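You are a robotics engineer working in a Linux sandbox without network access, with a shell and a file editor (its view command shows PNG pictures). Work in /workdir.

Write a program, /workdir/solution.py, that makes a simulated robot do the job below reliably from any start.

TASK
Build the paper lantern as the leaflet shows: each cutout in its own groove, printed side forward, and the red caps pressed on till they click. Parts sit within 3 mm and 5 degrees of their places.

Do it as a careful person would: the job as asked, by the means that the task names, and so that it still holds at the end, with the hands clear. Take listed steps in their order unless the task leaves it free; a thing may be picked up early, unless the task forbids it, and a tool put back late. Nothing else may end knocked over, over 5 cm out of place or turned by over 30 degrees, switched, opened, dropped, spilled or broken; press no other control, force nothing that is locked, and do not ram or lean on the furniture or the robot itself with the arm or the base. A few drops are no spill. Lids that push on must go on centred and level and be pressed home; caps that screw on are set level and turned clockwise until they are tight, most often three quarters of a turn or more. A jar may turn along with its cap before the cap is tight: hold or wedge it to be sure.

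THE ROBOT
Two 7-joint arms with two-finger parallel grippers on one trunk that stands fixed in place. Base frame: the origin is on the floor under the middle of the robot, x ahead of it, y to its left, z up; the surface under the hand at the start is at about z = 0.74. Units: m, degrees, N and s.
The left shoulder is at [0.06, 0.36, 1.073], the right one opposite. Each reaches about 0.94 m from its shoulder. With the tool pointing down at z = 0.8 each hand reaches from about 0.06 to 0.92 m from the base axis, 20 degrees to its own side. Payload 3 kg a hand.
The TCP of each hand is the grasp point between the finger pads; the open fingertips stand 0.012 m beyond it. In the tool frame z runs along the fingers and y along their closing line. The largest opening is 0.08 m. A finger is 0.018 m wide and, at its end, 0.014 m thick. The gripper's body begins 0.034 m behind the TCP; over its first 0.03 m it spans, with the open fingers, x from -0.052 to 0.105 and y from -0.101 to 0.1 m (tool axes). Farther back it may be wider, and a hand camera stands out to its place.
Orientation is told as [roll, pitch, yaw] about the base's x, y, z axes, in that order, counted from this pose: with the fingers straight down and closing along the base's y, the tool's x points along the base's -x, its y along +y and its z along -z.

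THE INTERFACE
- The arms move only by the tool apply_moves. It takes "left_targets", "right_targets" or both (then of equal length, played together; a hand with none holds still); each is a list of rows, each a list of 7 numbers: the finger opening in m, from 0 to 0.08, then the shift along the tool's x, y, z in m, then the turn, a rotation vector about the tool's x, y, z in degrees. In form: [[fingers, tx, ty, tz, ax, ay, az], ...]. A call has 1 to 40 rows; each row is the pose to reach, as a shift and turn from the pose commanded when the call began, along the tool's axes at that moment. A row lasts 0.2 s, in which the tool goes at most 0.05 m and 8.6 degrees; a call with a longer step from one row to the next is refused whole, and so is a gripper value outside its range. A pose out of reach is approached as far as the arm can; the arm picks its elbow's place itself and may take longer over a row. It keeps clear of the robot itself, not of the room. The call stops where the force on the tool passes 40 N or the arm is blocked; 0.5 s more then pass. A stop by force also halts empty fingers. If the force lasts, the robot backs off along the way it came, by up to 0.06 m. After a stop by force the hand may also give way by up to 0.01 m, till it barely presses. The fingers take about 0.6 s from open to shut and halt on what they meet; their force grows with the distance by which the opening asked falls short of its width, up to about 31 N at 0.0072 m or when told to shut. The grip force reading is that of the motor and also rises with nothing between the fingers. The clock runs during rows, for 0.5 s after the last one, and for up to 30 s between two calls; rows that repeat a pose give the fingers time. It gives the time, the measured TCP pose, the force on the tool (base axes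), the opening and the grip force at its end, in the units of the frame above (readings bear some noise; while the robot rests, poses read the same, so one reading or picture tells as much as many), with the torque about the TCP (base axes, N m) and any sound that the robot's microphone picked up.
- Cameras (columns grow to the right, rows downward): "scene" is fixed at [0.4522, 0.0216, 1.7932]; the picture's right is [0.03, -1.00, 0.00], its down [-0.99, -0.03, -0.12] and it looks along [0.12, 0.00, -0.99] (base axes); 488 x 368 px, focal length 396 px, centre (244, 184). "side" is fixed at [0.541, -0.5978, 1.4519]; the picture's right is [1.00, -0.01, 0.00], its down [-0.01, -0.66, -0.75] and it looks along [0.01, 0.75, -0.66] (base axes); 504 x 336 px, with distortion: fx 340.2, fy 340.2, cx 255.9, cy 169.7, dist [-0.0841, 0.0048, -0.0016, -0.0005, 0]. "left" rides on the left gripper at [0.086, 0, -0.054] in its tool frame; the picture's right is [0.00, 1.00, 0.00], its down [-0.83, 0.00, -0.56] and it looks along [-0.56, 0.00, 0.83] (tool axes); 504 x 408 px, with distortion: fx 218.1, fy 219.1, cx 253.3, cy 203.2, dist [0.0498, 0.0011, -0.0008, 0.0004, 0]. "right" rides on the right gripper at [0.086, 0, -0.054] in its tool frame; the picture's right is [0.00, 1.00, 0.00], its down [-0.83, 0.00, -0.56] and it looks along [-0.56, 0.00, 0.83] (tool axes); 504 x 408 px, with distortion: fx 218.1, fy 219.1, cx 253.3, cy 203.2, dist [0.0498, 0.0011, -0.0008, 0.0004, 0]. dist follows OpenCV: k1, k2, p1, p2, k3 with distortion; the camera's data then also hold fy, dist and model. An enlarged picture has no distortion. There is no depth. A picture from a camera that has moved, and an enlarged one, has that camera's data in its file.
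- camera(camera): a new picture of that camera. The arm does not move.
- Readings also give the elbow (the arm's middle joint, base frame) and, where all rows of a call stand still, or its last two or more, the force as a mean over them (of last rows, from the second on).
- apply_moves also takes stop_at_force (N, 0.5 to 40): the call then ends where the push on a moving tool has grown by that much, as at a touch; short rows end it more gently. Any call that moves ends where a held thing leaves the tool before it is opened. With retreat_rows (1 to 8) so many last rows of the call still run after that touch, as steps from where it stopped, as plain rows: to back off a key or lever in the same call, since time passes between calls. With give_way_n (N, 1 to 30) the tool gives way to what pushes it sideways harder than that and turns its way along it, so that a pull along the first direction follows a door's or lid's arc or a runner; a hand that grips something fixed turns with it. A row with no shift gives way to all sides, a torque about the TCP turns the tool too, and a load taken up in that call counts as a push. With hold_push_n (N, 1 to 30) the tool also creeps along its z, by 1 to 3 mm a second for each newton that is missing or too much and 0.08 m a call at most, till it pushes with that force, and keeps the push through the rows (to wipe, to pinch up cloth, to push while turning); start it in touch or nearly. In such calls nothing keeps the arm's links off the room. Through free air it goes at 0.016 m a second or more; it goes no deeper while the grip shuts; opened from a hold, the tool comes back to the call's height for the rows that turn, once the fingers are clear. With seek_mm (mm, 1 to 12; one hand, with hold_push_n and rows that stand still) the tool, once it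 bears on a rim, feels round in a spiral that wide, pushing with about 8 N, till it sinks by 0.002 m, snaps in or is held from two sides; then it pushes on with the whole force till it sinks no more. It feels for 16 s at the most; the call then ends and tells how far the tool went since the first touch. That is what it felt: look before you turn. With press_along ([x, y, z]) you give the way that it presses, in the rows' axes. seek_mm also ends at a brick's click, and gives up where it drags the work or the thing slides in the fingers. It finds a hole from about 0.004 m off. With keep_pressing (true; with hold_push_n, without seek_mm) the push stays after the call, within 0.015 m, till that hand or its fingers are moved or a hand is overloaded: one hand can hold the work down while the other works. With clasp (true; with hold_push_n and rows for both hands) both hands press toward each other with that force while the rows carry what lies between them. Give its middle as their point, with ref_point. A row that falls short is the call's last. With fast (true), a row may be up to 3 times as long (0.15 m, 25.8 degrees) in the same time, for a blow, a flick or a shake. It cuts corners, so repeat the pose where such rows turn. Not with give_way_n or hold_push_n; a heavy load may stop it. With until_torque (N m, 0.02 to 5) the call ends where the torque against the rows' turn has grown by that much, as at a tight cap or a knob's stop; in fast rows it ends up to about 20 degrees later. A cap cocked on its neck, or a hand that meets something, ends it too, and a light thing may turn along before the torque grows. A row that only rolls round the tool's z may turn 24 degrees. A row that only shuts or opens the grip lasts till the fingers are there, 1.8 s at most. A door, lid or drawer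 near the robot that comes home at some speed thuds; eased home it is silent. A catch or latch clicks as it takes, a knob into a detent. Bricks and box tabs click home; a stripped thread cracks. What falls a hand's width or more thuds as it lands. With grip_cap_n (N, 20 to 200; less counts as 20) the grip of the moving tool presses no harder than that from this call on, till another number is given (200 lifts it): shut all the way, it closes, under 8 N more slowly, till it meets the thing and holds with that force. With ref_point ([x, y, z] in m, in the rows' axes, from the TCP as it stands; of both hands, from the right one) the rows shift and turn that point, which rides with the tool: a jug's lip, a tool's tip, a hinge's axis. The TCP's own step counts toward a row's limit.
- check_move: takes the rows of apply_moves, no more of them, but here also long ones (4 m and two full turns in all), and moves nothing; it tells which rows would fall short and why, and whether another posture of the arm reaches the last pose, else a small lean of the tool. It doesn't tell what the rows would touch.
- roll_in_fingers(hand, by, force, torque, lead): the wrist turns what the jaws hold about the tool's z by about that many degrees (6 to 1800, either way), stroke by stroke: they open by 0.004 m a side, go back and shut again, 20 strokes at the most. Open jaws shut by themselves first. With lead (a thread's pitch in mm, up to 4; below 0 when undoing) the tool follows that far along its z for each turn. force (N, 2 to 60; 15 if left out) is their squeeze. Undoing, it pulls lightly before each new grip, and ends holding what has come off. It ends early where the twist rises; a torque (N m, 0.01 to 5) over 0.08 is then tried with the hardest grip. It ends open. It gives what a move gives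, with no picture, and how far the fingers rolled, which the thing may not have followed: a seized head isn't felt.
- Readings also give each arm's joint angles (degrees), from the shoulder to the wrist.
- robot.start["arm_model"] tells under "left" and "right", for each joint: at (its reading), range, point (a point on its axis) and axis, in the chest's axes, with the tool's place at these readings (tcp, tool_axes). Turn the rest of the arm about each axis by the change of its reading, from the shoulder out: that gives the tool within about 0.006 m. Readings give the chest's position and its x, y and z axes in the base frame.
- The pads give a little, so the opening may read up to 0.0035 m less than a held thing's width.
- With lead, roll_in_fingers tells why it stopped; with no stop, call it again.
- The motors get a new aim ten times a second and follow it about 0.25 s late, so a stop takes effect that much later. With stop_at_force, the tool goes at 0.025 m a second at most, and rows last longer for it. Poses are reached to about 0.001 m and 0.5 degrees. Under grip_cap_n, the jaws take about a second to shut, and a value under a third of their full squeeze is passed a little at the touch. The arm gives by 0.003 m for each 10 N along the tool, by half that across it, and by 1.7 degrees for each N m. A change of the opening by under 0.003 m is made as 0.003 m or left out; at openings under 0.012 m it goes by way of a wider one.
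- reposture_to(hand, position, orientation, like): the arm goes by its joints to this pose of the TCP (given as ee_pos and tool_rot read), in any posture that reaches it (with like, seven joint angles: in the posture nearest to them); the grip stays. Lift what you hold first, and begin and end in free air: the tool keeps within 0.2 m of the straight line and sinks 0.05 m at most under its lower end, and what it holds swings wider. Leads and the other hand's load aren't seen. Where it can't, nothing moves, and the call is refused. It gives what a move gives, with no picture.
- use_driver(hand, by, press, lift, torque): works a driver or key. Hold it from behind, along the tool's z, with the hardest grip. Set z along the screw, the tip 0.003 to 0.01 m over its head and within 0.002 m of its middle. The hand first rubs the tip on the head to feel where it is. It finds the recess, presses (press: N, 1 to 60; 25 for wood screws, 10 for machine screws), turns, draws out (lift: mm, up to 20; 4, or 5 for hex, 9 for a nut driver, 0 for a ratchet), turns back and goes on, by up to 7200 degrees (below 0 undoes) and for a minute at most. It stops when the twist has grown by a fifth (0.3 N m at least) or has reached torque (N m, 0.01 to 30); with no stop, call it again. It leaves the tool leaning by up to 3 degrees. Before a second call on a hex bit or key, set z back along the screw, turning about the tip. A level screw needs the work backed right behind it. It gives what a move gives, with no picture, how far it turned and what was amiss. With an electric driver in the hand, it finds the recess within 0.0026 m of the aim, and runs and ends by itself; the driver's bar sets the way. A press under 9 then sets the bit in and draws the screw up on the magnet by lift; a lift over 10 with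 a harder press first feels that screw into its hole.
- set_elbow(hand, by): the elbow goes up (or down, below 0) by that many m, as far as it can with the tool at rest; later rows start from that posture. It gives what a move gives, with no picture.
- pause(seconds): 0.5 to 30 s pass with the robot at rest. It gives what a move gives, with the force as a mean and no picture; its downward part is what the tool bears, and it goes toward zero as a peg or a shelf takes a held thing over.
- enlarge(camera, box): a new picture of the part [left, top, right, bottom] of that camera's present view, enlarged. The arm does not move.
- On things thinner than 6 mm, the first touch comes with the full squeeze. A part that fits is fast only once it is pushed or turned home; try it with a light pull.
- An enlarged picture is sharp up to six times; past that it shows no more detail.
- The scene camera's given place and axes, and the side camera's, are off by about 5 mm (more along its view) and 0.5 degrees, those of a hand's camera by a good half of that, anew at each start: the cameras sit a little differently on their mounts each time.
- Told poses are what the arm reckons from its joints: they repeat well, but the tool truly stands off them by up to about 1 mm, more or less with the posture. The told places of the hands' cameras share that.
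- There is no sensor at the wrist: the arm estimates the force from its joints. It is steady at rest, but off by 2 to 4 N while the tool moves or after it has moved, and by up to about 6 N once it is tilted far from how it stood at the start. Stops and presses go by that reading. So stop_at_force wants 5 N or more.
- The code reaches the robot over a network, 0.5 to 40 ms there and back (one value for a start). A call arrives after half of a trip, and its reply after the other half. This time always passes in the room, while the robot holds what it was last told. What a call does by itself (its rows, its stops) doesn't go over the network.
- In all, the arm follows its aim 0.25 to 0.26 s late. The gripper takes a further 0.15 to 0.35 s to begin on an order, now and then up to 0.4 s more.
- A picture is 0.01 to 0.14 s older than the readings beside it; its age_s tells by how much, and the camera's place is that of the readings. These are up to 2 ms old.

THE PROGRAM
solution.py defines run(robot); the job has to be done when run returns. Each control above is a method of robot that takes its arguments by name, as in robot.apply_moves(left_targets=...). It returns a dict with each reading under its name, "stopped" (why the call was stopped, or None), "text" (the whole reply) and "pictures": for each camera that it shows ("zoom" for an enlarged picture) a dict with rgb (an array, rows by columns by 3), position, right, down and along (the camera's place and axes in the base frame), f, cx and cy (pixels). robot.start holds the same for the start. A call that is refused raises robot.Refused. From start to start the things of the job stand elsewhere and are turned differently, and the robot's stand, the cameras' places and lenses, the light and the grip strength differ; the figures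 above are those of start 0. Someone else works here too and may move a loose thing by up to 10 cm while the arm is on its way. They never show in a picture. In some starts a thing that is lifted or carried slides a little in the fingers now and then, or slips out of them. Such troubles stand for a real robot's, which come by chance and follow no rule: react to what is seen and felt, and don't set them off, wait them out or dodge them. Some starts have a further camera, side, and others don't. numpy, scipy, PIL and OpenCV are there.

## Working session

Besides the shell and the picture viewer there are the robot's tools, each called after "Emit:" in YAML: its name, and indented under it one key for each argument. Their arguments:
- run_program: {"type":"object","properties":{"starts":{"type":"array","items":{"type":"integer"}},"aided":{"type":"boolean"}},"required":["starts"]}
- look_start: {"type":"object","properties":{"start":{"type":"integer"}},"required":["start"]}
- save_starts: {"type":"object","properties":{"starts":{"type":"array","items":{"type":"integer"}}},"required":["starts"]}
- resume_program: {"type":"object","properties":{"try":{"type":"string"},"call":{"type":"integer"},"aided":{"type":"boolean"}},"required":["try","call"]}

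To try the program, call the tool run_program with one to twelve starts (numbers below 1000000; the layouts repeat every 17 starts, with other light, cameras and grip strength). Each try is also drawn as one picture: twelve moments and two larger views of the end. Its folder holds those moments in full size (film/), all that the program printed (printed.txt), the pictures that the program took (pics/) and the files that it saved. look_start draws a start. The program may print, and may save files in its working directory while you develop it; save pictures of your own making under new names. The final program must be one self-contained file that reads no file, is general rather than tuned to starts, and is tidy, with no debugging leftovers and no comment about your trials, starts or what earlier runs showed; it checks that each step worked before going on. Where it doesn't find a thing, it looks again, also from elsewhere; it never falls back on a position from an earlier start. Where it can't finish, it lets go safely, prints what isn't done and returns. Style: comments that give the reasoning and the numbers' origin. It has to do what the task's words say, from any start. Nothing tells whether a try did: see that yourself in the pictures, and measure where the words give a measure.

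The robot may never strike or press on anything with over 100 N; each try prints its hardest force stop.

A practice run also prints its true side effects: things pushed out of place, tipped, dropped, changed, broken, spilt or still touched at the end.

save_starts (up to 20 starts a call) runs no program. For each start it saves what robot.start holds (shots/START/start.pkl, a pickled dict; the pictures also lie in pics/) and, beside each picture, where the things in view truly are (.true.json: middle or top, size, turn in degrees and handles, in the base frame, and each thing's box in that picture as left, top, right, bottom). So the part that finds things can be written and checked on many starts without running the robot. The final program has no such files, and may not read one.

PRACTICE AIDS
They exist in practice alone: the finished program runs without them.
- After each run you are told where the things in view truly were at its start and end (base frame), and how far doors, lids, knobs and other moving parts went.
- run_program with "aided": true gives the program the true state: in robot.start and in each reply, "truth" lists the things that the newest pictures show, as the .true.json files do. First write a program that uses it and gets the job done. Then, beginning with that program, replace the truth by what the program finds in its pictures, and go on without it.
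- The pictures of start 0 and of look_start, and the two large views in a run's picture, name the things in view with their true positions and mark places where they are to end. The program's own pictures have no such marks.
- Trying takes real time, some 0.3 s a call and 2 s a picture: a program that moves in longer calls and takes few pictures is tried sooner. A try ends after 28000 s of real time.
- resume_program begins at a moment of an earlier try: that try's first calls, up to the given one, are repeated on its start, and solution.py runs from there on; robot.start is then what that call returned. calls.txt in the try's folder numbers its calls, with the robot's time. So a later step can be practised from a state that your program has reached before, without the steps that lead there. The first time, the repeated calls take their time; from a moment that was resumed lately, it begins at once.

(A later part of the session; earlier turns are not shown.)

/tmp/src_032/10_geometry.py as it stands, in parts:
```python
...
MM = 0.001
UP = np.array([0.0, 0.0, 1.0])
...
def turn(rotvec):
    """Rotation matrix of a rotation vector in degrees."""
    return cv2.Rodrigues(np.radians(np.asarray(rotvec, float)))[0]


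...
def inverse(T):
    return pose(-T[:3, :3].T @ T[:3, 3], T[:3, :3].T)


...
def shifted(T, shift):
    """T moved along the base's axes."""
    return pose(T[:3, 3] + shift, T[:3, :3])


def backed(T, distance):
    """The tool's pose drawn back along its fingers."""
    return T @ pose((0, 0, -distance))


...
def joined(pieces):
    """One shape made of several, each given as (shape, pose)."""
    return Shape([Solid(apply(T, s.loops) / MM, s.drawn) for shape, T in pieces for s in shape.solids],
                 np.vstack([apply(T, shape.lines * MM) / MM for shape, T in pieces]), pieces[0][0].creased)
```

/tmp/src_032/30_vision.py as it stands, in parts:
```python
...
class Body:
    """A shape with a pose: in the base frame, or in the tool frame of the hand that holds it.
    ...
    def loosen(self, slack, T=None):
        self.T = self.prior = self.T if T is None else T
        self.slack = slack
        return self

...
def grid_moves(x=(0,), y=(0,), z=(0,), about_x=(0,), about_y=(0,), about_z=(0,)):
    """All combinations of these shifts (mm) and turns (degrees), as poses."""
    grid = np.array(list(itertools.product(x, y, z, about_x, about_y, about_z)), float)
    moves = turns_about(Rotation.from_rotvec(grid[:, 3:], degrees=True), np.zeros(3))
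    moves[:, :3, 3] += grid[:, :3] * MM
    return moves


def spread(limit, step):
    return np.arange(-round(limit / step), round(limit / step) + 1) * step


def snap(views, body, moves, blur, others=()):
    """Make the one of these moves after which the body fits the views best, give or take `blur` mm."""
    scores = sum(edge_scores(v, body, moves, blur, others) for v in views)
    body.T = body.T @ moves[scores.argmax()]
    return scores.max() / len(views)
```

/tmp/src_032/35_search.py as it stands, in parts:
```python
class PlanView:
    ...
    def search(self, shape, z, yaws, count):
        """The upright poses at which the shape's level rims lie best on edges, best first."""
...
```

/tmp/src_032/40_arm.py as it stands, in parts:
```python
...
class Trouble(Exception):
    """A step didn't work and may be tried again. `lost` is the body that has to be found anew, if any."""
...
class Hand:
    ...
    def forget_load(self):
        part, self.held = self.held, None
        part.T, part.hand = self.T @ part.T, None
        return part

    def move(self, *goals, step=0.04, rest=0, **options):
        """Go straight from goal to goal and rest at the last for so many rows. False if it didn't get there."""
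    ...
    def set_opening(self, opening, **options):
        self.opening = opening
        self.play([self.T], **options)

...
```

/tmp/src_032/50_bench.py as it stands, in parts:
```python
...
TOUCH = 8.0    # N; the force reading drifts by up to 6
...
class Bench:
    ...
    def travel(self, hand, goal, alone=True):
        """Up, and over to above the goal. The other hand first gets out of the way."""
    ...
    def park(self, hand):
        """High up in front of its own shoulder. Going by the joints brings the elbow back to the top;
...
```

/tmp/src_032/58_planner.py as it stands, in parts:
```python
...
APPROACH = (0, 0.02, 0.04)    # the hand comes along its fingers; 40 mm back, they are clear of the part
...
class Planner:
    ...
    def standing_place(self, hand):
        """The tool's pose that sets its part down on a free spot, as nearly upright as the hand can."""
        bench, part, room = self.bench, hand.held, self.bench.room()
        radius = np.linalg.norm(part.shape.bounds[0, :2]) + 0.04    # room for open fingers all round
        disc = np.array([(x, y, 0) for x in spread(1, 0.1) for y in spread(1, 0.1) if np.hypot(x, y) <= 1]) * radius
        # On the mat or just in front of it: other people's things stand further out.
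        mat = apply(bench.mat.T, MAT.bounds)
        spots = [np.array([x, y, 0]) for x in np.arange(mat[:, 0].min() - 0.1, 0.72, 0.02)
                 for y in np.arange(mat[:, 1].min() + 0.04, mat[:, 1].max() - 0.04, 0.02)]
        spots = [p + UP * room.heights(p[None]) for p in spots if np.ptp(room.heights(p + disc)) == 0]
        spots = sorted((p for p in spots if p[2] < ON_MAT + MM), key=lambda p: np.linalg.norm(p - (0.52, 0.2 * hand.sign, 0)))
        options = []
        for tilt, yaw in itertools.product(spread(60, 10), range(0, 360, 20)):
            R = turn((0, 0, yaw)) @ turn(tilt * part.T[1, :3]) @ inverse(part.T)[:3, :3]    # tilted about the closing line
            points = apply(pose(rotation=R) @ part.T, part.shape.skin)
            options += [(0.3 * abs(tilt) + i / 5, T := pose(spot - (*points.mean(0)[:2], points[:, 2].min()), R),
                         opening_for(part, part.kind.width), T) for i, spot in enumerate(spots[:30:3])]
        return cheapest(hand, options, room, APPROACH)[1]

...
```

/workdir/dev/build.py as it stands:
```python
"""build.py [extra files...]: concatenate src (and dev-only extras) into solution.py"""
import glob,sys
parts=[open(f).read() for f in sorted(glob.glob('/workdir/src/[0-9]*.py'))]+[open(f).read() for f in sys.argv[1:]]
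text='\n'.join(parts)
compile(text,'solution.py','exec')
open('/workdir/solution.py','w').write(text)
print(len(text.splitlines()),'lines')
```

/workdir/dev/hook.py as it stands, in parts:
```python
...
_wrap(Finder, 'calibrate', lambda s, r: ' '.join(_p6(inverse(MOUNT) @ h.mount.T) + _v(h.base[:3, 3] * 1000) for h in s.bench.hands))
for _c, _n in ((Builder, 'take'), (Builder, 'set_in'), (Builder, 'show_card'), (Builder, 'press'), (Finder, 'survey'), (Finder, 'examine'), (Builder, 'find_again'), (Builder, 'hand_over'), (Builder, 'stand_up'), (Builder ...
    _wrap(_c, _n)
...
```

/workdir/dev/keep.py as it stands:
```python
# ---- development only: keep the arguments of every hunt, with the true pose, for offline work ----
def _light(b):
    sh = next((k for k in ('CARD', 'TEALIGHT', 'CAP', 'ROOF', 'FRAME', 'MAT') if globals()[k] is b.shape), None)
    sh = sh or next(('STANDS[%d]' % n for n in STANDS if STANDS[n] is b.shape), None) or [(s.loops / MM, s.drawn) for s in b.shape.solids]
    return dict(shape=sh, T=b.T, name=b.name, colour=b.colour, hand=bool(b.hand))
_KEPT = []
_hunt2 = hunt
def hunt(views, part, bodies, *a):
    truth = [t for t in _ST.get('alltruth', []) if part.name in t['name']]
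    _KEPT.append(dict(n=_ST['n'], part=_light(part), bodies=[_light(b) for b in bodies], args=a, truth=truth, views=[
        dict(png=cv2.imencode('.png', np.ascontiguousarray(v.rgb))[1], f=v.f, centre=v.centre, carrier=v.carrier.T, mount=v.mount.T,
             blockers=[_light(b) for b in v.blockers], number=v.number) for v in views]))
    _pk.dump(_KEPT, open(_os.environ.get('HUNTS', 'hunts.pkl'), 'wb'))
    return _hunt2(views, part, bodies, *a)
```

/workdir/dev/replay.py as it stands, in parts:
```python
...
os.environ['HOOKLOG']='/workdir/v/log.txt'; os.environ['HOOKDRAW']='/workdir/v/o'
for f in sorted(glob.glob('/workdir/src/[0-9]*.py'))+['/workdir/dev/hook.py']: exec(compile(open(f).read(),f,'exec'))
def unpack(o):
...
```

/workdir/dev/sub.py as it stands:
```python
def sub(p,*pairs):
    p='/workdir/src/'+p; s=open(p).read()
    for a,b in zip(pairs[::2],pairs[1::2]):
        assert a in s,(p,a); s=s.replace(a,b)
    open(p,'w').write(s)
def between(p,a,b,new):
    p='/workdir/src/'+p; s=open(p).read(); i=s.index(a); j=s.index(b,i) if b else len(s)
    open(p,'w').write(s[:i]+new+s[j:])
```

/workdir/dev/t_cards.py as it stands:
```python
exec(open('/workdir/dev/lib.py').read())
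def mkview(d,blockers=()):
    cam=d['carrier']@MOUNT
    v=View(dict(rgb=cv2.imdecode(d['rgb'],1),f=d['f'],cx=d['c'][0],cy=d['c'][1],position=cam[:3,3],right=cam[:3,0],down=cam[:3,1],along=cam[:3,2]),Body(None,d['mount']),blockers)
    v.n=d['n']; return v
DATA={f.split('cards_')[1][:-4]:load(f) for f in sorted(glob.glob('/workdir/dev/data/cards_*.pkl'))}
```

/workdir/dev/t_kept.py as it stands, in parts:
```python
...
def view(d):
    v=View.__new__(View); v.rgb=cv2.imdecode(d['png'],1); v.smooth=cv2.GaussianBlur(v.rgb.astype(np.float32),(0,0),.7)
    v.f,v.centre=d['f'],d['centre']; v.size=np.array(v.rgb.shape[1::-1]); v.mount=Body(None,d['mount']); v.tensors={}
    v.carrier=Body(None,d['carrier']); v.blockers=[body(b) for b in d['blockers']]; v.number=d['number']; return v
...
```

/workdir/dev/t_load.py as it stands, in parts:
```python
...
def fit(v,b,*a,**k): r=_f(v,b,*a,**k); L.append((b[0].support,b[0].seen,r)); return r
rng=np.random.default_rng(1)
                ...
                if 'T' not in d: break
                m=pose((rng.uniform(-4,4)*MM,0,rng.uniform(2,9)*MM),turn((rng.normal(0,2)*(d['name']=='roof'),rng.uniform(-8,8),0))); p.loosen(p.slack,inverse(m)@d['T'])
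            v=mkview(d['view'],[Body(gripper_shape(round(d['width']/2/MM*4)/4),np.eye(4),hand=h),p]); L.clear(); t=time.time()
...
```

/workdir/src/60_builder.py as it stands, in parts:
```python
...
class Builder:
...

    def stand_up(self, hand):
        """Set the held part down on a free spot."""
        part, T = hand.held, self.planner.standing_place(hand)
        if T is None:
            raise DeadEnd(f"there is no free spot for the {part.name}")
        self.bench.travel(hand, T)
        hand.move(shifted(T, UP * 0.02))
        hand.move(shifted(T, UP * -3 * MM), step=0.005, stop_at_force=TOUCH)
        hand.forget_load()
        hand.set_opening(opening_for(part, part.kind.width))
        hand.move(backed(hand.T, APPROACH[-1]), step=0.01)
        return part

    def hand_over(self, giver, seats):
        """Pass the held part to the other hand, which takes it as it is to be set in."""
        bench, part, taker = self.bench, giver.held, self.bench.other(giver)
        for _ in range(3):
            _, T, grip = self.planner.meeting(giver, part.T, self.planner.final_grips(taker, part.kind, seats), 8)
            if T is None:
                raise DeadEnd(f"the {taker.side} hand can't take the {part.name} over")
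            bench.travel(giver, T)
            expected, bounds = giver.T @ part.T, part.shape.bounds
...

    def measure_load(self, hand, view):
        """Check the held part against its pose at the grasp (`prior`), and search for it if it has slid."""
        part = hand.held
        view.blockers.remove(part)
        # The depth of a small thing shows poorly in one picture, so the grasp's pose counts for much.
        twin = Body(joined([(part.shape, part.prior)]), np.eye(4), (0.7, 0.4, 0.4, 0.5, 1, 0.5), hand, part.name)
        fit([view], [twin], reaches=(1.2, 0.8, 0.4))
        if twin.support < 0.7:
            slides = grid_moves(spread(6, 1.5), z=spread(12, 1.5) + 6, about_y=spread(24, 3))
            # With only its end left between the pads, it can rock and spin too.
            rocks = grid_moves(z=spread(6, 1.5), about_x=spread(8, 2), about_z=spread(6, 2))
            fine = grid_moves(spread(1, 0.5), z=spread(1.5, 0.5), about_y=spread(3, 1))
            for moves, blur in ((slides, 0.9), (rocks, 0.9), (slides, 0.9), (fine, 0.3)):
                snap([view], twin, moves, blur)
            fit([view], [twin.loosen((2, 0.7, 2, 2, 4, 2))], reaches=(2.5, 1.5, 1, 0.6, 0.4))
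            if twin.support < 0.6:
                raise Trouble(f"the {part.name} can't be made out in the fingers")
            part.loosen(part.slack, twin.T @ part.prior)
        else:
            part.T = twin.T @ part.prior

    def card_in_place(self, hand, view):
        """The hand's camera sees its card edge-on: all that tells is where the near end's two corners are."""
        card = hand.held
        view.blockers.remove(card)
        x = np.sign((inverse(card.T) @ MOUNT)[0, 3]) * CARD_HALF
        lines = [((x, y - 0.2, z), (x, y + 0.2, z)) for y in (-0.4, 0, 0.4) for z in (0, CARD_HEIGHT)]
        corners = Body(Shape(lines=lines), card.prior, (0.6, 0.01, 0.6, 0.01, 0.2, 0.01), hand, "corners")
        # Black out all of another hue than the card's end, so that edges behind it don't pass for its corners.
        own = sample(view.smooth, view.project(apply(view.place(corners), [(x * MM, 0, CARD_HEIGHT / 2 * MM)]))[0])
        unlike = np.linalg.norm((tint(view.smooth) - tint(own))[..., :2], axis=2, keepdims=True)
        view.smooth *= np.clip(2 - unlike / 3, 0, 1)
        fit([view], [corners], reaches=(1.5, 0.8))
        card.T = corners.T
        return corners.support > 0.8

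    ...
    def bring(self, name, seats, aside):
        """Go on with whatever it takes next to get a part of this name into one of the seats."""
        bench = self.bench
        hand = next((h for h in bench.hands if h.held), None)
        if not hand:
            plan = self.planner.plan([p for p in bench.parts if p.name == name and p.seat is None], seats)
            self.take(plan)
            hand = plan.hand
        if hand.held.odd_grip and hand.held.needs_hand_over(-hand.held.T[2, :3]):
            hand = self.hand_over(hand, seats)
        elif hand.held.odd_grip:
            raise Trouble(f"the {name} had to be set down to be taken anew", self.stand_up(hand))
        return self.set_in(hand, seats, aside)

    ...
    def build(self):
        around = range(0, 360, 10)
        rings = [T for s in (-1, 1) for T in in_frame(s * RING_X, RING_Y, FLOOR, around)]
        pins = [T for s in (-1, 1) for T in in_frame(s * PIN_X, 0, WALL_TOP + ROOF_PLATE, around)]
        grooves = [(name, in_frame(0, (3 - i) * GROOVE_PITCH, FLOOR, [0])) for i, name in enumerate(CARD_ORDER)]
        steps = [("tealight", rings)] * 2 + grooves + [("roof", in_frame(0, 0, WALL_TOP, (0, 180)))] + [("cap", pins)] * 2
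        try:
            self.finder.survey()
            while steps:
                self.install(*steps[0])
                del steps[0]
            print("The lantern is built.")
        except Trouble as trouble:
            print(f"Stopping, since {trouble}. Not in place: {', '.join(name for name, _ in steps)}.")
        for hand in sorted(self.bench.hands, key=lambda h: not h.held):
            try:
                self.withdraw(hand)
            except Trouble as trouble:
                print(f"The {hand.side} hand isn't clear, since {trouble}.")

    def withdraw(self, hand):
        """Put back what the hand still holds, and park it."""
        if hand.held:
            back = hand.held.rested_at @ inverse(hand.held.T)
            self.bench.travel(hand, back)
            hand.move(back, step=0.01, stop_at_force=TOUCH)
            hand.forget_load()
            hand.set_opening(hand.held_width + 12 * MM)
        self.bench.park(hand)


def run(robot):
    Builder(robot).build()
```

View /workdir/v/a.png

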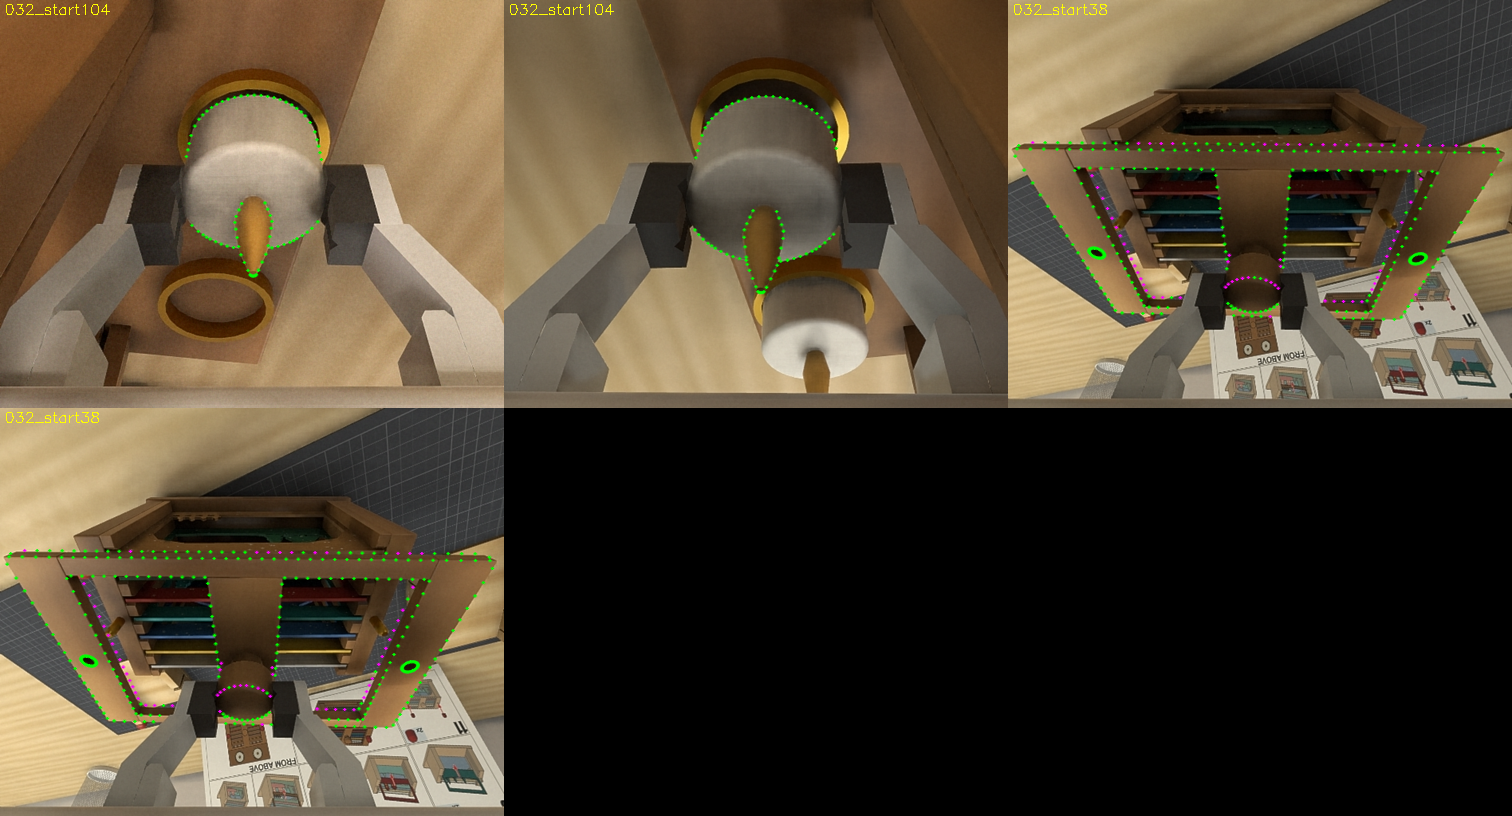

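```bash
cd /workdir && python dev/t_load.py 3 > /tmp/a.txt; python - <<'E'
import re,numpy as np,collections
R=collections.defaultdict(list)
for l in open('/tmp/a.txt'):
    if 'fake' in l:
        o=[float(x) for x in re.search(r'off \[(.*?)\]',l).group(1).split()]; t=float(re.search(r'tilt (\S+)',l).group(1))
        R[l.split()[2]].append(o+[t,'True' in l])
        if abs(o[0])>1 or abs(o[2])>2 or 'False' in l: print(l.strip())
for k,v in R.items(): v=np.array(v,float); print(k,len(v),'rms',np.sqrt((v**2).mean(0)).round(2),'max',np.abs(v).max(0))
E
```

```text
032_start101 310 cap fake True ['0.08/37', '0.97/36'] off [-1.5  0.5  0.7] tilt 4.4 0.1s
032_start103 288 cap fake True ['0.33/33', '0.97/35'] off [ 1.5  0.5 -0.1] tilt 9.2 0.1s
032_start104 66 tealight fake True ['0.77/56'] off [ 3.6 -0.1 -3.7] tilt 0.8 0.0s
032_start104 95 tealight fake True ['0.86/57'] off [ 1.3 -0.  -0.7] tilt 2.7 0.0s
032_start104 306 cap fake True ['0.23/35', '0.82/34'] off [ 2.4 -0.9 -0.6] tilt 11.9 0.1s
032_start104 329 cap fake True ['0.88/33'] off [ 1.2 -0.  -1.3] tilt 2.5 0.0s
032_start105 295 roof fake False ['0.43/341', '0.40/359'] off [ 2.3 -1.4 -3.8] tilt 4.6 0.3s
032_start3 306 roof fake False ['0.38/334', '0.46/357'] off [-2.6 -0.8 -2.3] tilt 2.5 0.3s
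032_start3 350 cap fake True ['0.44/34', '0.97/31'] off [ 1.8 -0.5 -0.3] tilt 8.5 0.1s
032_start3 350 cap fake True ['0.38/26', '0.94/33'] off [ 2.5 -0.8 -0.5] tilt 11.1 0.1s
032_start3 353 cap fake True ['0.71/34'] off [ 4.1  0.  -3.5] tilt 0.9 0.0s
032_start37 66 tealight fake True ['0.46/59', '0.93/60'] off [ 1.1  0.1 -0.5] tilt 2.9 0.1s
032_start37 66 tealight fake True ['0.44/55', '0.93/60'] off [ 1.1  0.2 -0.5] tilt 2.9 0.1s
032_start37 72 tealight fake True ['0.81/78'] off [ 1.   0.  -2.2] tilt 4.5 0.0s
032_start37 72 tealight fake True ['0.76/79'] off [ 1.1 -0.  -2. ] tilt 2.9 0.0s
032_start37 95 tealight fake True ['0.40/58', '0.73/60'] off [ 2.9  0.  -1.6] tilt 5.6 0.1s
032_start37 296 roof fake False ['0.35/354', '0.26/356'] off [-0.4 -0.9 -8.6] tilt 8.8 0.3s
032_start37 336 cap fake True ['0.42/36', '0.97/30'] off [ 1.8 -0.4 -0.4] tilt 8.6 0.1s
032_start37 336 cap fake True ['0.71/31'] off [ 4.   0.4 -2.6] tilt 6.6 0.0s
032_start38 76 tealight fake True ['0.34/67', '0.69/71'] off [ 4.3 -0.8 -2.7] tilt 7.2 0.1s
tealight 78 rms [0.82 0.1  0.72 1.69 1.  ] max [4.3 0.8 3.7 7.2 1. ]
roof 24 rms [0.71 0.38 1.98 2.09 0.94] max [2.6 1.4 8.6 8.8 1. ]
cap 50 rms [1.13 0.28 0.7  4.82 1.  ] max [ 4.1  0.9  3.5 11.9  1. ]
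```

```bash
cd /workdir && python - <<'E'
import glob,re
for f in sorted(glob.glob('runs/0[1-3]*/log.txt')):
    L=open(f).read().splitlines(); lean=''; done=None
    for i,l in enumerate(L):
        if ' plan ' in l: lean=re.search(r'tool tilt (\d+)',l); lean=lean and lean.group(1); done=None
        m=re.search(r'fit \[(\d+)\] (tealight|cap|roof) (\S+) .* at (\[.*?\]) \S+ tilt (\S+)',l)
        if m and float(m.group(5))>150 and i and re.search(r'fit \[%s\] %s'%m.group(1,2),L[i-1]) and not done:
            done=1; print(f[5:-8],m.group(2),re.search(r'\d\.\d\d/\d+',L[i-1]).group(0),m.group(3),m.group(4),'%.1f'%(180-float(m.group(5))),'lean',lean)
E
```

```text
014_start0 roof 0.74/345 0.74/345 [0.2 -0.1 -0.2] 0.2 lean None
014_start1 cap 0.79/33 1.00/33 [-0.3 -0.0 1.5] 0.2 lean None
015_start6 tealight 0.21/58 0.98/58 [-0.8 -0.1 5.4] 0.2 lean None
016_start7 tealight 0.40/58 0.81/59 [0.5 -0.8 4.0] 0.8 lean None
017_start37 tealight 0.40/60 0.97/61 [0.1 -0.0 3.1] 1.0 lean None
031_start38 tealight 0.69/74 1.00/74 [0.4 0.0 2.4] 0.6 lean 25
032_start104 tealight 0.41/74 1.00/75 [0.0 0.1 4.4] 0.4 lean 8
032_start104 tealight 0.67/81 1.00/80 [-0.1 0.2 1.7] 0.4 lean 8
032_start38 roof 0.31/344 0.51/358 [-0.3 0.5 12.5] 0.3 lean 0
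```

```bash
cd /workdir && python - <<'E'
exec(open('dev/sub.py').read())
between('60_builder.py','''    def measure_load(''','''    def card_in_place(''','''    def measure_load(self, hand, view):
        """Measure the held part, starting from its pose at the grasp (`prior`). The depth of a small thing shows
        poorly, so the simplest account that fits is taken: it has stayed, slid straight down, or turned as well."""
        part = hand.held
        view.blockers.remove(part)
        twin = Body(joined([(part.shape, part.prior)]), np.eye(4), hand=hand, name=part.name)
        snap([view], twin, grid_moves(z=np.arange(-3, 18, 0.3)), 0.4)
        slid = abs(twin.T[2, 3]) > 1.2 * MM
        twin.loosen((0.7, 0.4, 0.4, 0.5, 1, 0.5), twin.T if slid else np.eye(4))
        fit([view], [twin], reaches=(1.2, 0.8, 0.4))
        if twin.support < 0.75:
            slides = grid_moves(spread(6, 1.5), z=spread(12, 1.5), about_y=spread(24, 2))
            # With only its end left between the pads, it can rock and spin too.
            rocks = grid_moves(z=spread(6, 1.5), about_x=spread(8, 1), about_z=spread(6, 1.5))
            fine = grid_moves(spread(1, 0.5), z=spread(1.5, 0.5), about_y=spread(3, 1))
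            for moves, blur in ((slides, 0.9), (rocks, 0.9), (slides, 0.9), (fine, 0.3)):
                snap([view], twin, moves, blur)
            fit([view], [twin.loosen((2, 0.7, 2, 2, 4, 2))], reaches=(4, 2.5, 1.5, 1, 0.6, 0.4))
        if twin.support < 0.6:
            part.odd_grip = True
            raise Trouble(f"the {part.name} can't be made out in the fingers")
        part.T = twin.T @ part.prior

''')
between('60_builder.py','''    def stand_up(''','''    def hand_over(''','''    def set_down(self, hand, T=None):
        """Set the held part down with the tool at this pose, else where it was taken from."""
        part = hand.held
        T = part.rested_at @ inverse(part.T) if T is None else T
        self.bench.travel(hand, T)
        hand.move(shifted(T, UP * 0.02), stop_at_force=TOUCH)
        hand.move(shifted(T, UP * -3 * MM), step=0.005, stop_at_force=TOUCH)
        hand.forget_load()
        hand.set_opening(hand.held_width + 13 * MM)
        hand.move(backed(hand.T, APPROACH[-1]), step=0.01)
        return part

''')
sub('60_builder.py','''            raise Trouble(f"the {name} had to be set down to be taken anew", self.stand_up(hand))''','''            part = self.set_down(hand, self.planner.standing_place(hand))
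            raise Trouble(f"the {name} had to be set down to be taken anew", part)''',
'''                self.withdraw(hand)
''','''                if hand.held:
                    self.set_down(hand)
                self.bench.park(hand)
''')
between('60_builder.py','''    def withdraw(''','''def run(robot)''','\n')
sub('58_planner.py','"""The tool\'s pose that sets its part down on a free spot, as nearly upright as the hand can."""','"""The tool\'s pose that sets its part down on a free spot, as nearly upright as the hand can. None if there is none."""')
s=open('dev/hook.py').read().replace("'stand_up'","'set_down'"); open('dev/hook.py','w').write(s)
s=open('dev/t_load.py').read()
s=s.replace("rng.uniform(-4,4)*MM,0,rng.uniform(2,9)*MM),turn((rng.normal(0,2)*(d['name']=='roof'),rng.uniform(-8,8),0)))","rng.normal(0,.4)*MM,0,rng.uniform(0,12)*MM),turn((rng.normal(0,2)*(d['name']=='roof'),rng.normal(0,3 if d['name']=='roof' else .7),0)))")
open('dev/t_load.py','w').write(s)
E
tail -12 src/60_builder.py; python dev/t_load.py 4 > /tmp/a.txt; grep real /tmp/a.txt; cat > /tmp/s.py <<'E'
import re,numpy as np,collections
R=collections.defaultdict(list)
for l in open('/tmp/a.txt'):
    if 'fake' in l:
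        o=[float(x) for x in re.search(r'off \[(.*?)\]',l).group(1).split()]; t=float(re.search(r'tilt (\S+)',l).group(1))
        R[l.split()[2]].append(o+[t,'True' in l])
        if abs(o[0])>1 or abs(o[2])>2 or 'False' in l: print(l.strip())
for k,v in R.items(): v=np.array(v,float); print(k,len(v),'rms',np.sqrt((v**2).mean(0)).round(2),'max',np.abs(v).max(0))
E
python /tmp/s.py
```

```text
            print(f"Stopping, since {trouble}. Not in place: {', '.join(name for name, _ in steps)}.")
        for hand in sorted(self.bench.hands, key=lambda h: not h.held):
            try:
                if hand.held:
                    self.set_down(hand)
                self.bench.park(hand)
            except Trouble as trouble:
                print(f"The {hand.side} hand isn't clear, since {trouble}.")


def run(robot):
    Builder(robot).build()
032_start38 295 roof real True ['0.54/361', '0.81/359'] off [ 0.3  0.5 14.4] tilt 1.5 0.4s
032_start38 298 roof real True ['0.55/356', '0.83/360'] off [ 0.3  0.5 14.4] tilt 1.4 0.4s
032_start37 66 tealight fake True ['0.96/57'] off [ 1.1 -0.  -0.6] tilt 2.4 0.0s
tealight 117 rms [0.17 0.01 0.16 0.47 1.  ] max [1.1 0.1 1.3 2.6 1. ]
roof 36 rms [0.   0.   0.   0.04 1.  ] max [0.  0.  0.  0.2 1. ]
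cap 75 rms [0.14 0.   0.14 0.61 1.  ] max [0.3 0.  0.3 1.7 1. ]
```

```bash
cd /workdir && python dev/build.py dev/hook.py dev/keep.py && cp -r src /tmp/src_033
```

```text
2293 lines
```

Emit:
run_program:
  starts: [38,102,106,107,108,109,110,111]

```text
start 38: the program ran to its end; ended at 575 s after 361 calls; force stops 0; side effects: none; picture: runs/033_start38/film.png
truly, at the start (base frame, m): lantern frame middle [0.677, 0.063, 0.815], turned -112.0 degrees; gate cutout middle [0.785, -0.15, 0.806], turned -90.0 degrees; fir cutout middle [0.745, 0.29, 0.806], turned -90.0 degrees; village cutout middle [0.825, -0.15, 0.806], turned -90.0 degrees; forest cutout middle [0.825, 0.29, 0.806], turned -90.0 degrees; mountain cutout middle [0.745, -0.15, 0.806], turned -90.0 degrees; star cutout middle [0.787, 0.29, 0.806], turned -90.0 degrees; diffuser sheet middle [0.865, 0.29, 0.806], turned -90.0 degrees; roof frame middle [0.606, 0.298, 0.763], turned -99.0 degrees; battery tealight middle [0.567, -0.146, 0.764], turned -126.0 degrees; battery tealight middle [0.649, -0.259, 0.767], turned 94.0 degrees; pin cap middle [0.595, -0.096, 0.758], turned -115.0 degrees; pin cap middle [0.867, -0.229, 0.758], turned -80.0 degrees; card stand middle [0.805, 0.29, 0.764], turned -90.0 degrees; project board middle [0.74, 0.07, 0.744], turned -90.0 degrees
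truly, at the end (base frame, m): lantern frame middle [0.677, 0.064, 0.815], turned -112.0 degrees; gate cutout middle [0.608, 0.092, 0.814], turned -112.0 degrees; fir cutout middle [0.623, 0.086, 0.814], turned -112.0 degrees; village cutout middle [0.636, 0.08, 0.814], turned -112.0 degrees; forest cutout middle [0.651, 0.075, 0.814], turned -112.0 degrees; mountain cutout middle [0.664, 0.069, 0.814], turned -112.0 degrees; star cutout middle [0.678, 0.063, 0.814], turned -112.0 degrees; diffuser sheet middle [0.693, 0.058, 0.814], turned -112.0 degrees; roof frame middle [0.65, 0.075, 0.882], turned -112.0 degrees; battery tealight middle [0.749, 0.08, 0.781], turned -95.0 degrees; battery tealight middle [0.717, 0.003, 0.781], turned 8.0 degrees; pin cap middle [0.619, -0.002, 0.883], turned -109.0 degrees; pin cap middle [0.682, 0.152, 0.883], turned -11.0 degrees; napkin middle [0.443, -0.669, 0.761], its own corners [[0.453, -0.625, 0.74], [0.496, -0.715, 0.747], [0.377, -0.782, 0.74], [0.33, -0.616, 0.74]], 35% lying open
A setback: the tealight isn't where it was.
The lantern is built.

start 102: the program ran to its end; ended at 480 s after 318 calls; force stops 0; side effects: none; picture: runs/033_start102/film.png
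truly, at the start (base frame, m): lantern frame middle [0.642, 0.12, 0.815], turned -90.0 degrees; gate cutout middle [0.735, -0.1, 0.806], turned -90.0 degrees; fir cutout middle [0.695, 0.34, 0.806], turned -90.0 degrees; village cutout middle [0.775, -0.1, 0.806], turned -90.0 degrees; forest cutout middle [0.775, 0.34, 0.806], turned -90.0 degrees; mountain cutout middle [0.695, -0.1, 0.806], turned -90.0 degrees; star cutout middle [0.737, 0.34, 0.806], turned -90.0 degrees; diffuser sheet middle [0.815, 0.34, 0.806], turned -90.0 degrees; roof frame middle [0.534, 0.344, 0.763], turned 159.0 degrees; battery tealight middle [0.537, -0.193, 0.767], turned -117.0 degrees; battery tealight middle [0.6, -0.16, 0.767], turned 60.0 degrees; pin cap middle [0.549, -0.063, 0.758], turned -24.0 degrees; pin cap middle [0.699, -0.225, 0.758], turned 92.0 degrees; card stand middle [0.735, -0.1, 0.764], turned -90.0 degrees; card stand middle [0.755, 0.34, 0.764], turned -90.0 degrees; napkin middle [0.608, -0.632, 0.763], its own corners [[0.628, -0.604, 0.742], [0.66, -0.673, 0.76], [0.683, -0.685, 0.786], [0.515, -0.698, 0.74]], 27% lying open
truly, at the end (base frame, m): lantern frame middle [0.642, 0.12, 0.815], turned -90.0 degrees; gate cutout middle [0.568, 0.12, 0.814], turned -90.0 degrees; fir cutout middle [0.583, 0.121, 0.814], turned -90.0 degrees; village cutout middle [0.598, 0.12, 0.814], turned -90.0 degrees; forest cutout middle [0.614, 0.121, 0.814], turned -90.0 degrees; mountain cutout middle [0.628, 0.121, 0.814], turned -90.0 degrees; star cutout middle [0.643, 0.12, 0.814], turned -90.0 degrees; diffuser sheet middle [0.658, 0.121, 0.814], turned -90.0 degrees; roof frame middle [0.613, 0.12, 0.882], turned -90.0 degrees; battery tealight middle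 [0.702, 0.162, 0.781], turned -96.0 degrees; battery tealight middle [0.701, 0.079, 0.781], turned 80.0 degrees; pin cap middle [0.613, 0.203, 0.883], turned -13.0 degrees; pin cap middle [0.613, 0.037, 0.883], turned 110.0 degrees; napkin middle [0.393, -0.619, 0.761], its own corners [[0.404, -0.574, 0.74], [0.447, -0.665, 0.747], [0.327, -0.732, 0.74], [0.28, -0.566, 0.74]], 35% lying open
The lantern is built.

start 106: the program ran to its end; ended at 555 s after 359 calls; force stops 0; side effects: none; picture: runs/033_start106/film.png
truly, at the start (base frame, m): lantern frame middle [0.677, 0.063, 0.815], turned -112.0 degrees; gate cutout middle [0.785, -0.15, 0.806], turned -90.0 degrees; fir cutout middle [0.745, 0.29, 0.806], turned -90.0 degrees; village cutout middle [0.825, -0.15, 0.806], turned -90.0 degrees; forest cutout middle [0.825, 0.29, 0.806], turned -90.0 degrees; mountain cutout middle [0.745, -0.15, 0.806], turned -90.0 degrees; star cutout middle [0.787, 0.29, 0.806], turned -90.0 degrees; diffuser sheet middle [0.865, 0.29, 0.806], turned -90.0 degrees; roof frame middle [0.606, 0.298, 0.763], turned -99.0 degrees; battery tealight middle [0.567, -0.146, 0.764], turned -126.0 degrees; battery tealight middle [0.649, -0.259, 0.767], turned 94.0 degrees; pin cap middle [0.595, -0.096, 0.758], turned -115.0 degrees; pin cap middle [0.867, -0.229, 0.758], turned -80.0 degrees; card stand middle [0.805, 0.29, 0.764], turned -90.0 degrees; project board middle [0.74, 0.07, 0.744], turned -90.0 degrees; card stand middle [0.785, -0.15, 0.764], turned -90.0 degrees
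truly, at the end (base frame, m): lantern frame middle [0.677, 0.064, 0.815], turned -112.0 degrees; gate cutout middle [0.608, 0.092, 0.814], turned -112.0 degrees; fir cutout middle [0.623, 0.087, 0.814], turned -112.0 degrees; village cutout middle [0.637, 0.081, 0.814], turned -112.0 degrees; forest cutout middle [0.651, 0.075, 0.814], turned -112.0 degrees; mountain cutout middle [0.665, 0.069, 0.814], turned -112.0 degrees; star cutout middle [0.678, 0.063, 0.814], turned -112.0 degrees; diffuser sheet middle [0.692, 0.059, 0.814], turned -112.0 degrees; roof frame middle [0.651, 0.075, 0.882], turned -112.0 degrees; battery tealight middle [0.748, 0.08, 0.781], turned -99.0 degrees; battery tealight middle [0.717, 0.003, 0.781], turned -118.0 degrees; pin cap middle [0.619, -0.002, 0.883], turned -119.0 degrees; pin cap middle [0.682, 0.152, 0.883], turned -12.0 degrees; napkin middle [0.443, -0.669, 0.761], its own corners [[0.453, -0.625, 0.74], [0.496, -0.715, 0.747], [0.377, -0.782, 0.74], [0.33, -0.616, 0.74]], 35% lying open
A setback: the fir caught 87 mm short of its seat.
The lantern is built.

start 107: the program ran to its end; ended at 543 s after 340 calls; force stops 0; side effects: none; picture: runs/033_start107/film.png
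truly, at the start (base frame, m): lantern frame middle [0.593, 0.017, 0.815], turned 162.0 degrees; gate cutout middle [0.735, -0.2, 0.806], turned -90.0 degrees; fir cutout middle [0.695, 0.24, 0.806], turned -90.0 degrees; village cutout middle [0.775, -0.2, 0.806], turned -90.0 degrees; forest cutout middle [0.775, 0.24, 0.806], turned -90.0 degrees; mountain cutout middle [0.695, -0.2, 0.806], turned -90.0 degrees; star cutout middle [0.737, 0.24, 0.806], turned -90.0 degrees; diffuser sheet middle [0.815, 0.24, 0.806], turned -90.0 degrees; roof frame middle [0.509, 0.23, 0.762], turned -17.0 degrees; battery tealight middle [0.52, -0.26, 0.765], turned 8.0 degrees; battery tealight middle [0.532, -0.144, 0.767], turned 101.0 degrees; pin cap middle [0.531, -0.308, 0.758], turned -2.0 degrees; pin cap middle [0.653, -0.158, 0.758], turned -112.0 degrees; card stand middle [0.755, 0.24, 0.764], turned -90.0 degrees; project board middle [0.69, 0.02, 0.744], turned -90.0 degrees; leaflet middle [0.97, 0.02, 0.873], turned -90.0 degrees
truly, at the end (base frame, m): lantern frame middle [0.594, 0.017, 0.815], turned 162.0 degrees; gate cutout middle [0.617, 0.088, 0.814], turned 161.0 degrees; fir cutout middle [0.613, 0.073, 0.814], turned 162.0 degrees; village cutout middle [0.608, 0.059, 0.814], turned 161.0 degrees; forest cutout middle [0.604, 0.045, 0.814], turned 162.0 degrees; mountain cutout middle [0.599, 0.03, 0.814], turned 162.0 degrees; star cutout middle [0.593, 0.016, 0.814], turned 162.0 degrees; diffuser sheet middle [0.588, 0.002, 0.814], turned 162.0 degrees; roof frame middle [0.602, 0.046, 0.882], turned -18.0 degrees; battery tealight middle [0.615, -0.052, 0.781], turned -50.0 degrees; battery tealight middle [0.535, -0.026, 0.781], turned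 93.0 degrees; pin cap middle [0.682, 0.019, 0.883], turned 29.0 degrees; pin cap middle [0.524, 0.071, 0.883], turned -22.0 degrees
The lantern is built.

start 108: the program ran to its end; ended at 633 s after 359 calls; force stops 0; side effects: none; picture: runs/033_start108/film.png
truly, at the start (base frame, m): lantern frame middle [0.6, 0.103, 0.815], turned 12.0 degrees; gate cutout middle [0.785, -0.15, 0.806], turned -90.0 degrees; fir cutout middle [0.745, 0.29, 0.806], turned -90.0 degrees; village cutout middle [0.825, -0.15, 0.806], turned -90.0 degrees; forest cutout middle [0.825, 0.29, 0.806], turned -90.0 degrees; mountain cutout middle [0.745, -0.15, 0.806], turned -90.0 degrees; star cutout middle [0.787, 0.29, 0.806], turned -90.0 degrees; diffuser sheet middle [0.865, 0.29, 0.806], turned -90.0 degrees; roof frame middle [0.556, 0.315, 0.761], turned 9.0 degrees; battery tealight middle [0.493, -0.074, 0.759], turned -54.0 degrees; battery tealight middle [0.47, -0.147, 0.759], turned -172.0 degrees; pin cap middle [0.569, -0.068, 0.75], turned -47.0 degrees; pin cap middle [0.764, -0.273, 0.758], turned -31.0 degrees; card stand middle [0.805, 0.29, 0.764], turned -90.0 degrees; project board middle [0.74, 0.07, 0.744], turned -90.0 degrees
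truly, at the end (base frame, m): lantern frame middle [0.6, 0.103, 0.815], turned 12.0 degrees; gate cutout middle [0.616, 0.031, 0.814], turned 12.0 degrees; fir cutout middle [0.611, 0.045, 0.814], turned 12.0 degrees; village cutout middle [0.61, 0.06, 0.814], turned 12.0 degrees; forest cutout middle [0.605, 0.075, 0.814], turned 12.0 degrees; mountain cutout middle [0.604, 0.09, 0.814], turned 12.0 degrees; star cutout middle [0.6, 0.104, 0.814], turned 12.0 degrees; diffuser sheet middle [0.597, 0.119, 0.814], turned 12.0 degrees; roof frame middle [0.607, 0.075, 0.882], turned 12.0 degrees; battery tealight middle [0.629, 0.17, 0.781], turned 94.0 degrees; battery tealight middle [0.547, 0.153, 0.781], turned -111.0 degrees; pin cap middle [0.525, 0.058, 0.883], turned -85.0 degrees; pin cap middle [0.687, 0.092, 0.883], turned 2.0 degrees; napkin middle [0.443, -0.669, 0.761], its own corners [[0.453, -0.625, 0.74], [0.496, -0.715, 0.747], [0.377, -0.782, 0.74], [0.33, -0.616, 0.74]], 35% lying open
A setback: the tealight isn't where it was.
A setback: neither hand can get hold of the cap.
The lantern is built.

start 109: the program ran to its end; ended at 515 s after 325 calls; force stops 0; side effects: none; picture: runs/033_start109/film.png
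truly, at the start (base frame, m): lantern frame middle [0.568, 0.041, 0.815], turned 13.0 degrees; gate cutout middle [0.735, -0.2, 0.806], turned -90.0 degrees; fir cutout middle [0.695, 0.24, 0.806], turned -90.0 degrees; village cutout middle [0.775, -0.2, 0.806], turned -90.0 degrees; forest cutout middle [0.775, 0.24, 0.806], turned -90.0 degrees; mountain cutout middle [0.695, -0.2, 0.806], turned -90.0 degrees; star cutout middle [0.737, 0.24, 0.806], turned -90.0 degrees; diffuser sheet middle [0.815, 0.24, 0.806], turned -90.0 degrees; roof frame middle [0.55, 0.32, 0.763], turned -34.0 degrees; battery tealight middle [0.596, -0.211, 0.767], turned 110.0 degrees; battery tealight middle [0.516, -0.196, 0.764], turned -102.0 degrees; pin cap middle [0.611, -0.317, 0.758], turned 144.0 degrees; pin cap middle [0.654, -0.26, 0.758], turned -129.0 degrees; card stand middle [0.735, -0.2, 0.764], turned -90.0 degrees; project board middle [0.69, 0.02, 0.744], turned -90.0 degrees; card stand middle [0.755, 0.24, 0.764], turned -90.0 degrees
truly, at the end (base frame, m): lantern frame middle [0.568, 0.041, 0.815], turned 13.0 degrees; gate cutout middle [0.584, -0.031, 0.814], turned 13.0 degrees; fir cutout middle [0.581, -0.017, 0.814], turned 13.0 degrees; village cutout middle [0.578, -0.002, 0.814], turned 13.0 degrees; forest cutout middle [0.574, 0.012, 0.814], turned 13.0 degrees; mountain cutout middle [0.571, 0.027, 0.814], turned 13.0 degrees; star cutout middle [0.568, 0.042, 0.814], turned 13.0 degrees; diffuser sheet middle [0.563, 0.057, 0.814], turned 13.0 degrees; roof frame middle [0.573, 0.013, 0.882], turned 12.0 degrees; battery tealight middle [0.596, 0.109, 0.781], turned -177.0 degrees; battery tealight middle [0.515, 0.09, 0.781], turned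 51.0 degrees; pin cap middle [0.655, 0.031, 0.883], turned 178.0 degrees; pin cap middle [0.493, -0.005, 0.883], turned -68.0 degrees
The lantern is built.

start 110: the program ran to its end; ended at 520 s after 332 calls; force stops 0; side effects: none; picture: runs/033_start110/film.png
truly, at the start (base frame, m): lantern frame middle [0.642, 0.12, 0.815], turned -90.0 degrees; gate cutout middle [0.735, -0.1, 0.806], turned -90.0 degrees; fir cutout middle [0.695, 0.34, 0.806], turned -90.0 degrees; village cutout middle [0.775, -0.1, 0.806], turned -90.0 degrees; forest cutout middle [0.775, 0.34, 0.806], turned -90.0 degrees; mountain cutout middle [0.695, -0.1, 0.806], turned -90.0 degrees; star cutout middle [0.737, 0.34, 0.806], turned -90.0 degrees; diffuser sheet middle [0.815, 0.34, 0.806], turned -90.0 degrees; roof frame middle [0.507, 0.363, 0.762], turned -15.0 degrees; battery tealight middle [0.59, -0.213, 0.767], turned 59.0 degrees; battery tealight middle [0.457, -0.003, 0.759], turned 157.0 degrees; pin cap middle [0.463, -0.063, 0.75], turned -67.0 degrees; pin cap middle [0.708, -0.227, 0.758], turned -160.0 degrees; project board middle [0.69, 0.12, 0.744], turned -90.0 degrees; card stand middle [0.755, 0.34, 0.764], turned -90.0 degrees; leaflet middle [0.966, 0.096, 0.873], turned -90.0 degrees
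truly, at the end (base frame, m): lantern frame middle [0.642, 0.12, 0.815], turned -90.0 degrees; gate cutout middle [0.568, 0.12, 0.814], turned -90.0 degrees; fir cutout middle [0.583, 0.12, 0.814], turned -90.0 degrees; village cutout middle [0.598, 0.119, 0.814], turned -90.0 degrees; forest cutout middle [0.613, 0.12, 0.814], turned -90.0 degrees; mountain cutout middle [0.628, 0.12, 0.814], turned -90.0 degrees; star cutout middle [0.643, 0.12, 0.814], turned -90.0 degrees; diffuser sheet middle [0.658, 0.121, 0.814], turned -90.0 degrees; roof frame middle [0.613, 0.119, 0.882], turned -90.0 degrees; battery tealight middle [0.702, 0.162, 0.781], turned 89.0 degrees; battery tealight middle [0.702, 0.078, 0.781], turned 157.0 degrees; pin cap middle [0.613, 0.203, 0.883], turned -34.0 degrees; pin cap middle [0.613, 0.037, 0.883], turned -124.0 degrees; napkin middle [0.393, -0.619, 0.761], its own corners [[0.404, -0.574, 0.74], [0.447, -0.665, 0.747], [0.327, -0.732, 0.74], [0.28, -0.566, 0.74]], 35% lying open
A setback: the cap isn't where it was.
The lantern is built.

start 111: the program ran to its end; ended at 572 s after 378 calls; force stops 0; side effects: none; picture: runs/033_start111/film.png
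truly, at the start (base frame, m): lantern frame middle [0.595, 0.12, 0.815], turned -19.0 degrees; gate cutout middle [0.735, -0.1, 0.806], turned -90.0 degrees; fir cutout middle [0.695, 0.34, 0.806], turned -90.0 degrees; village cutout middle [0.775, -0.1, 0.806], turned -90.0 degrees; forest cutout middle [0.775, 0.34, 0.806], turned -90.0 degrees; mountain cutout middle [0.695, -0.1, 0.806], turned -90.0 degrees; star cutout middle [0.737, 0.34, 0.806], turned -90.0 degrees; diffuser sheet middle [0.815, 0.34, 0.806], turned -90.0 degrees; roof frame middle [0.502, 0.377, 0.761], turned -75.0 degrees; battery tealight middle [0.573, -0.029, 0.767], turned 112.0 degrees; battery tealight middle [0.392, -0.001, 0.759], turned 44.0 degrees; pin cap middle [0.442, -0.101, 0.75], turned 163.0 degrees; pin cap middle [0.676, -0.2, 0.758], turned -173.0 degrees; card stand middle [0.755, 0.34, 0.764], turned -90.0 degrees; project board middle [0.69, 0.12, 0.744], turned -90.0 degrees; card stand middle [0.735, -0.1, 0.764], turned -90.0 degrees
truly, at the end (base frame, m): lantern frame middle [0.595, 0.12, 0.815], turned -19.0 degrees; gate cutout middle [0.571, 0.05, 0.814], turned -19.0 degrees; fir cutout middle [0.576, 0.064, 0.814], turned -19.0 degrees; village cutout middle [0.581, 0.078, 0.814], turned -19.0 degrees; forest cutout middle [0.585, 0.093, 0.814], turned -19.0 degrees; mountain cutout middle [0.59, 0.107, 0.814], turned -19.0 degrees; star cutout middle [0.596, 0.121, 0.814], turned -19.0 degrees; diffuser sheet middle [0.601, 0.135, 0.814], turned -19.0 degrees; roof frame middle [0.586, 0.092, 0.882], turned 161.0 degrees; battery tealight middle [0.576, 0.189, 0.781], turned -167.0 degrees; battery tealight middle [0.654, 0.162, 0.781], turned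 -175.0 degrees; pin cap middle [0.507, 0.12, 0.883], turned -167.0 degrees; pin cap middle [0.664, 0.065, 0.883], turned -153.0 degrees; napkin middle [0.393, -0.619, 0.761], its own corners [[0.403, -0.575, 0.74], [0.446, -0.665, 0.747], [0.327, -0.732, 0.74], [0.28, -0.566, 0.74]], 35% lying open
The lantern is built.
```

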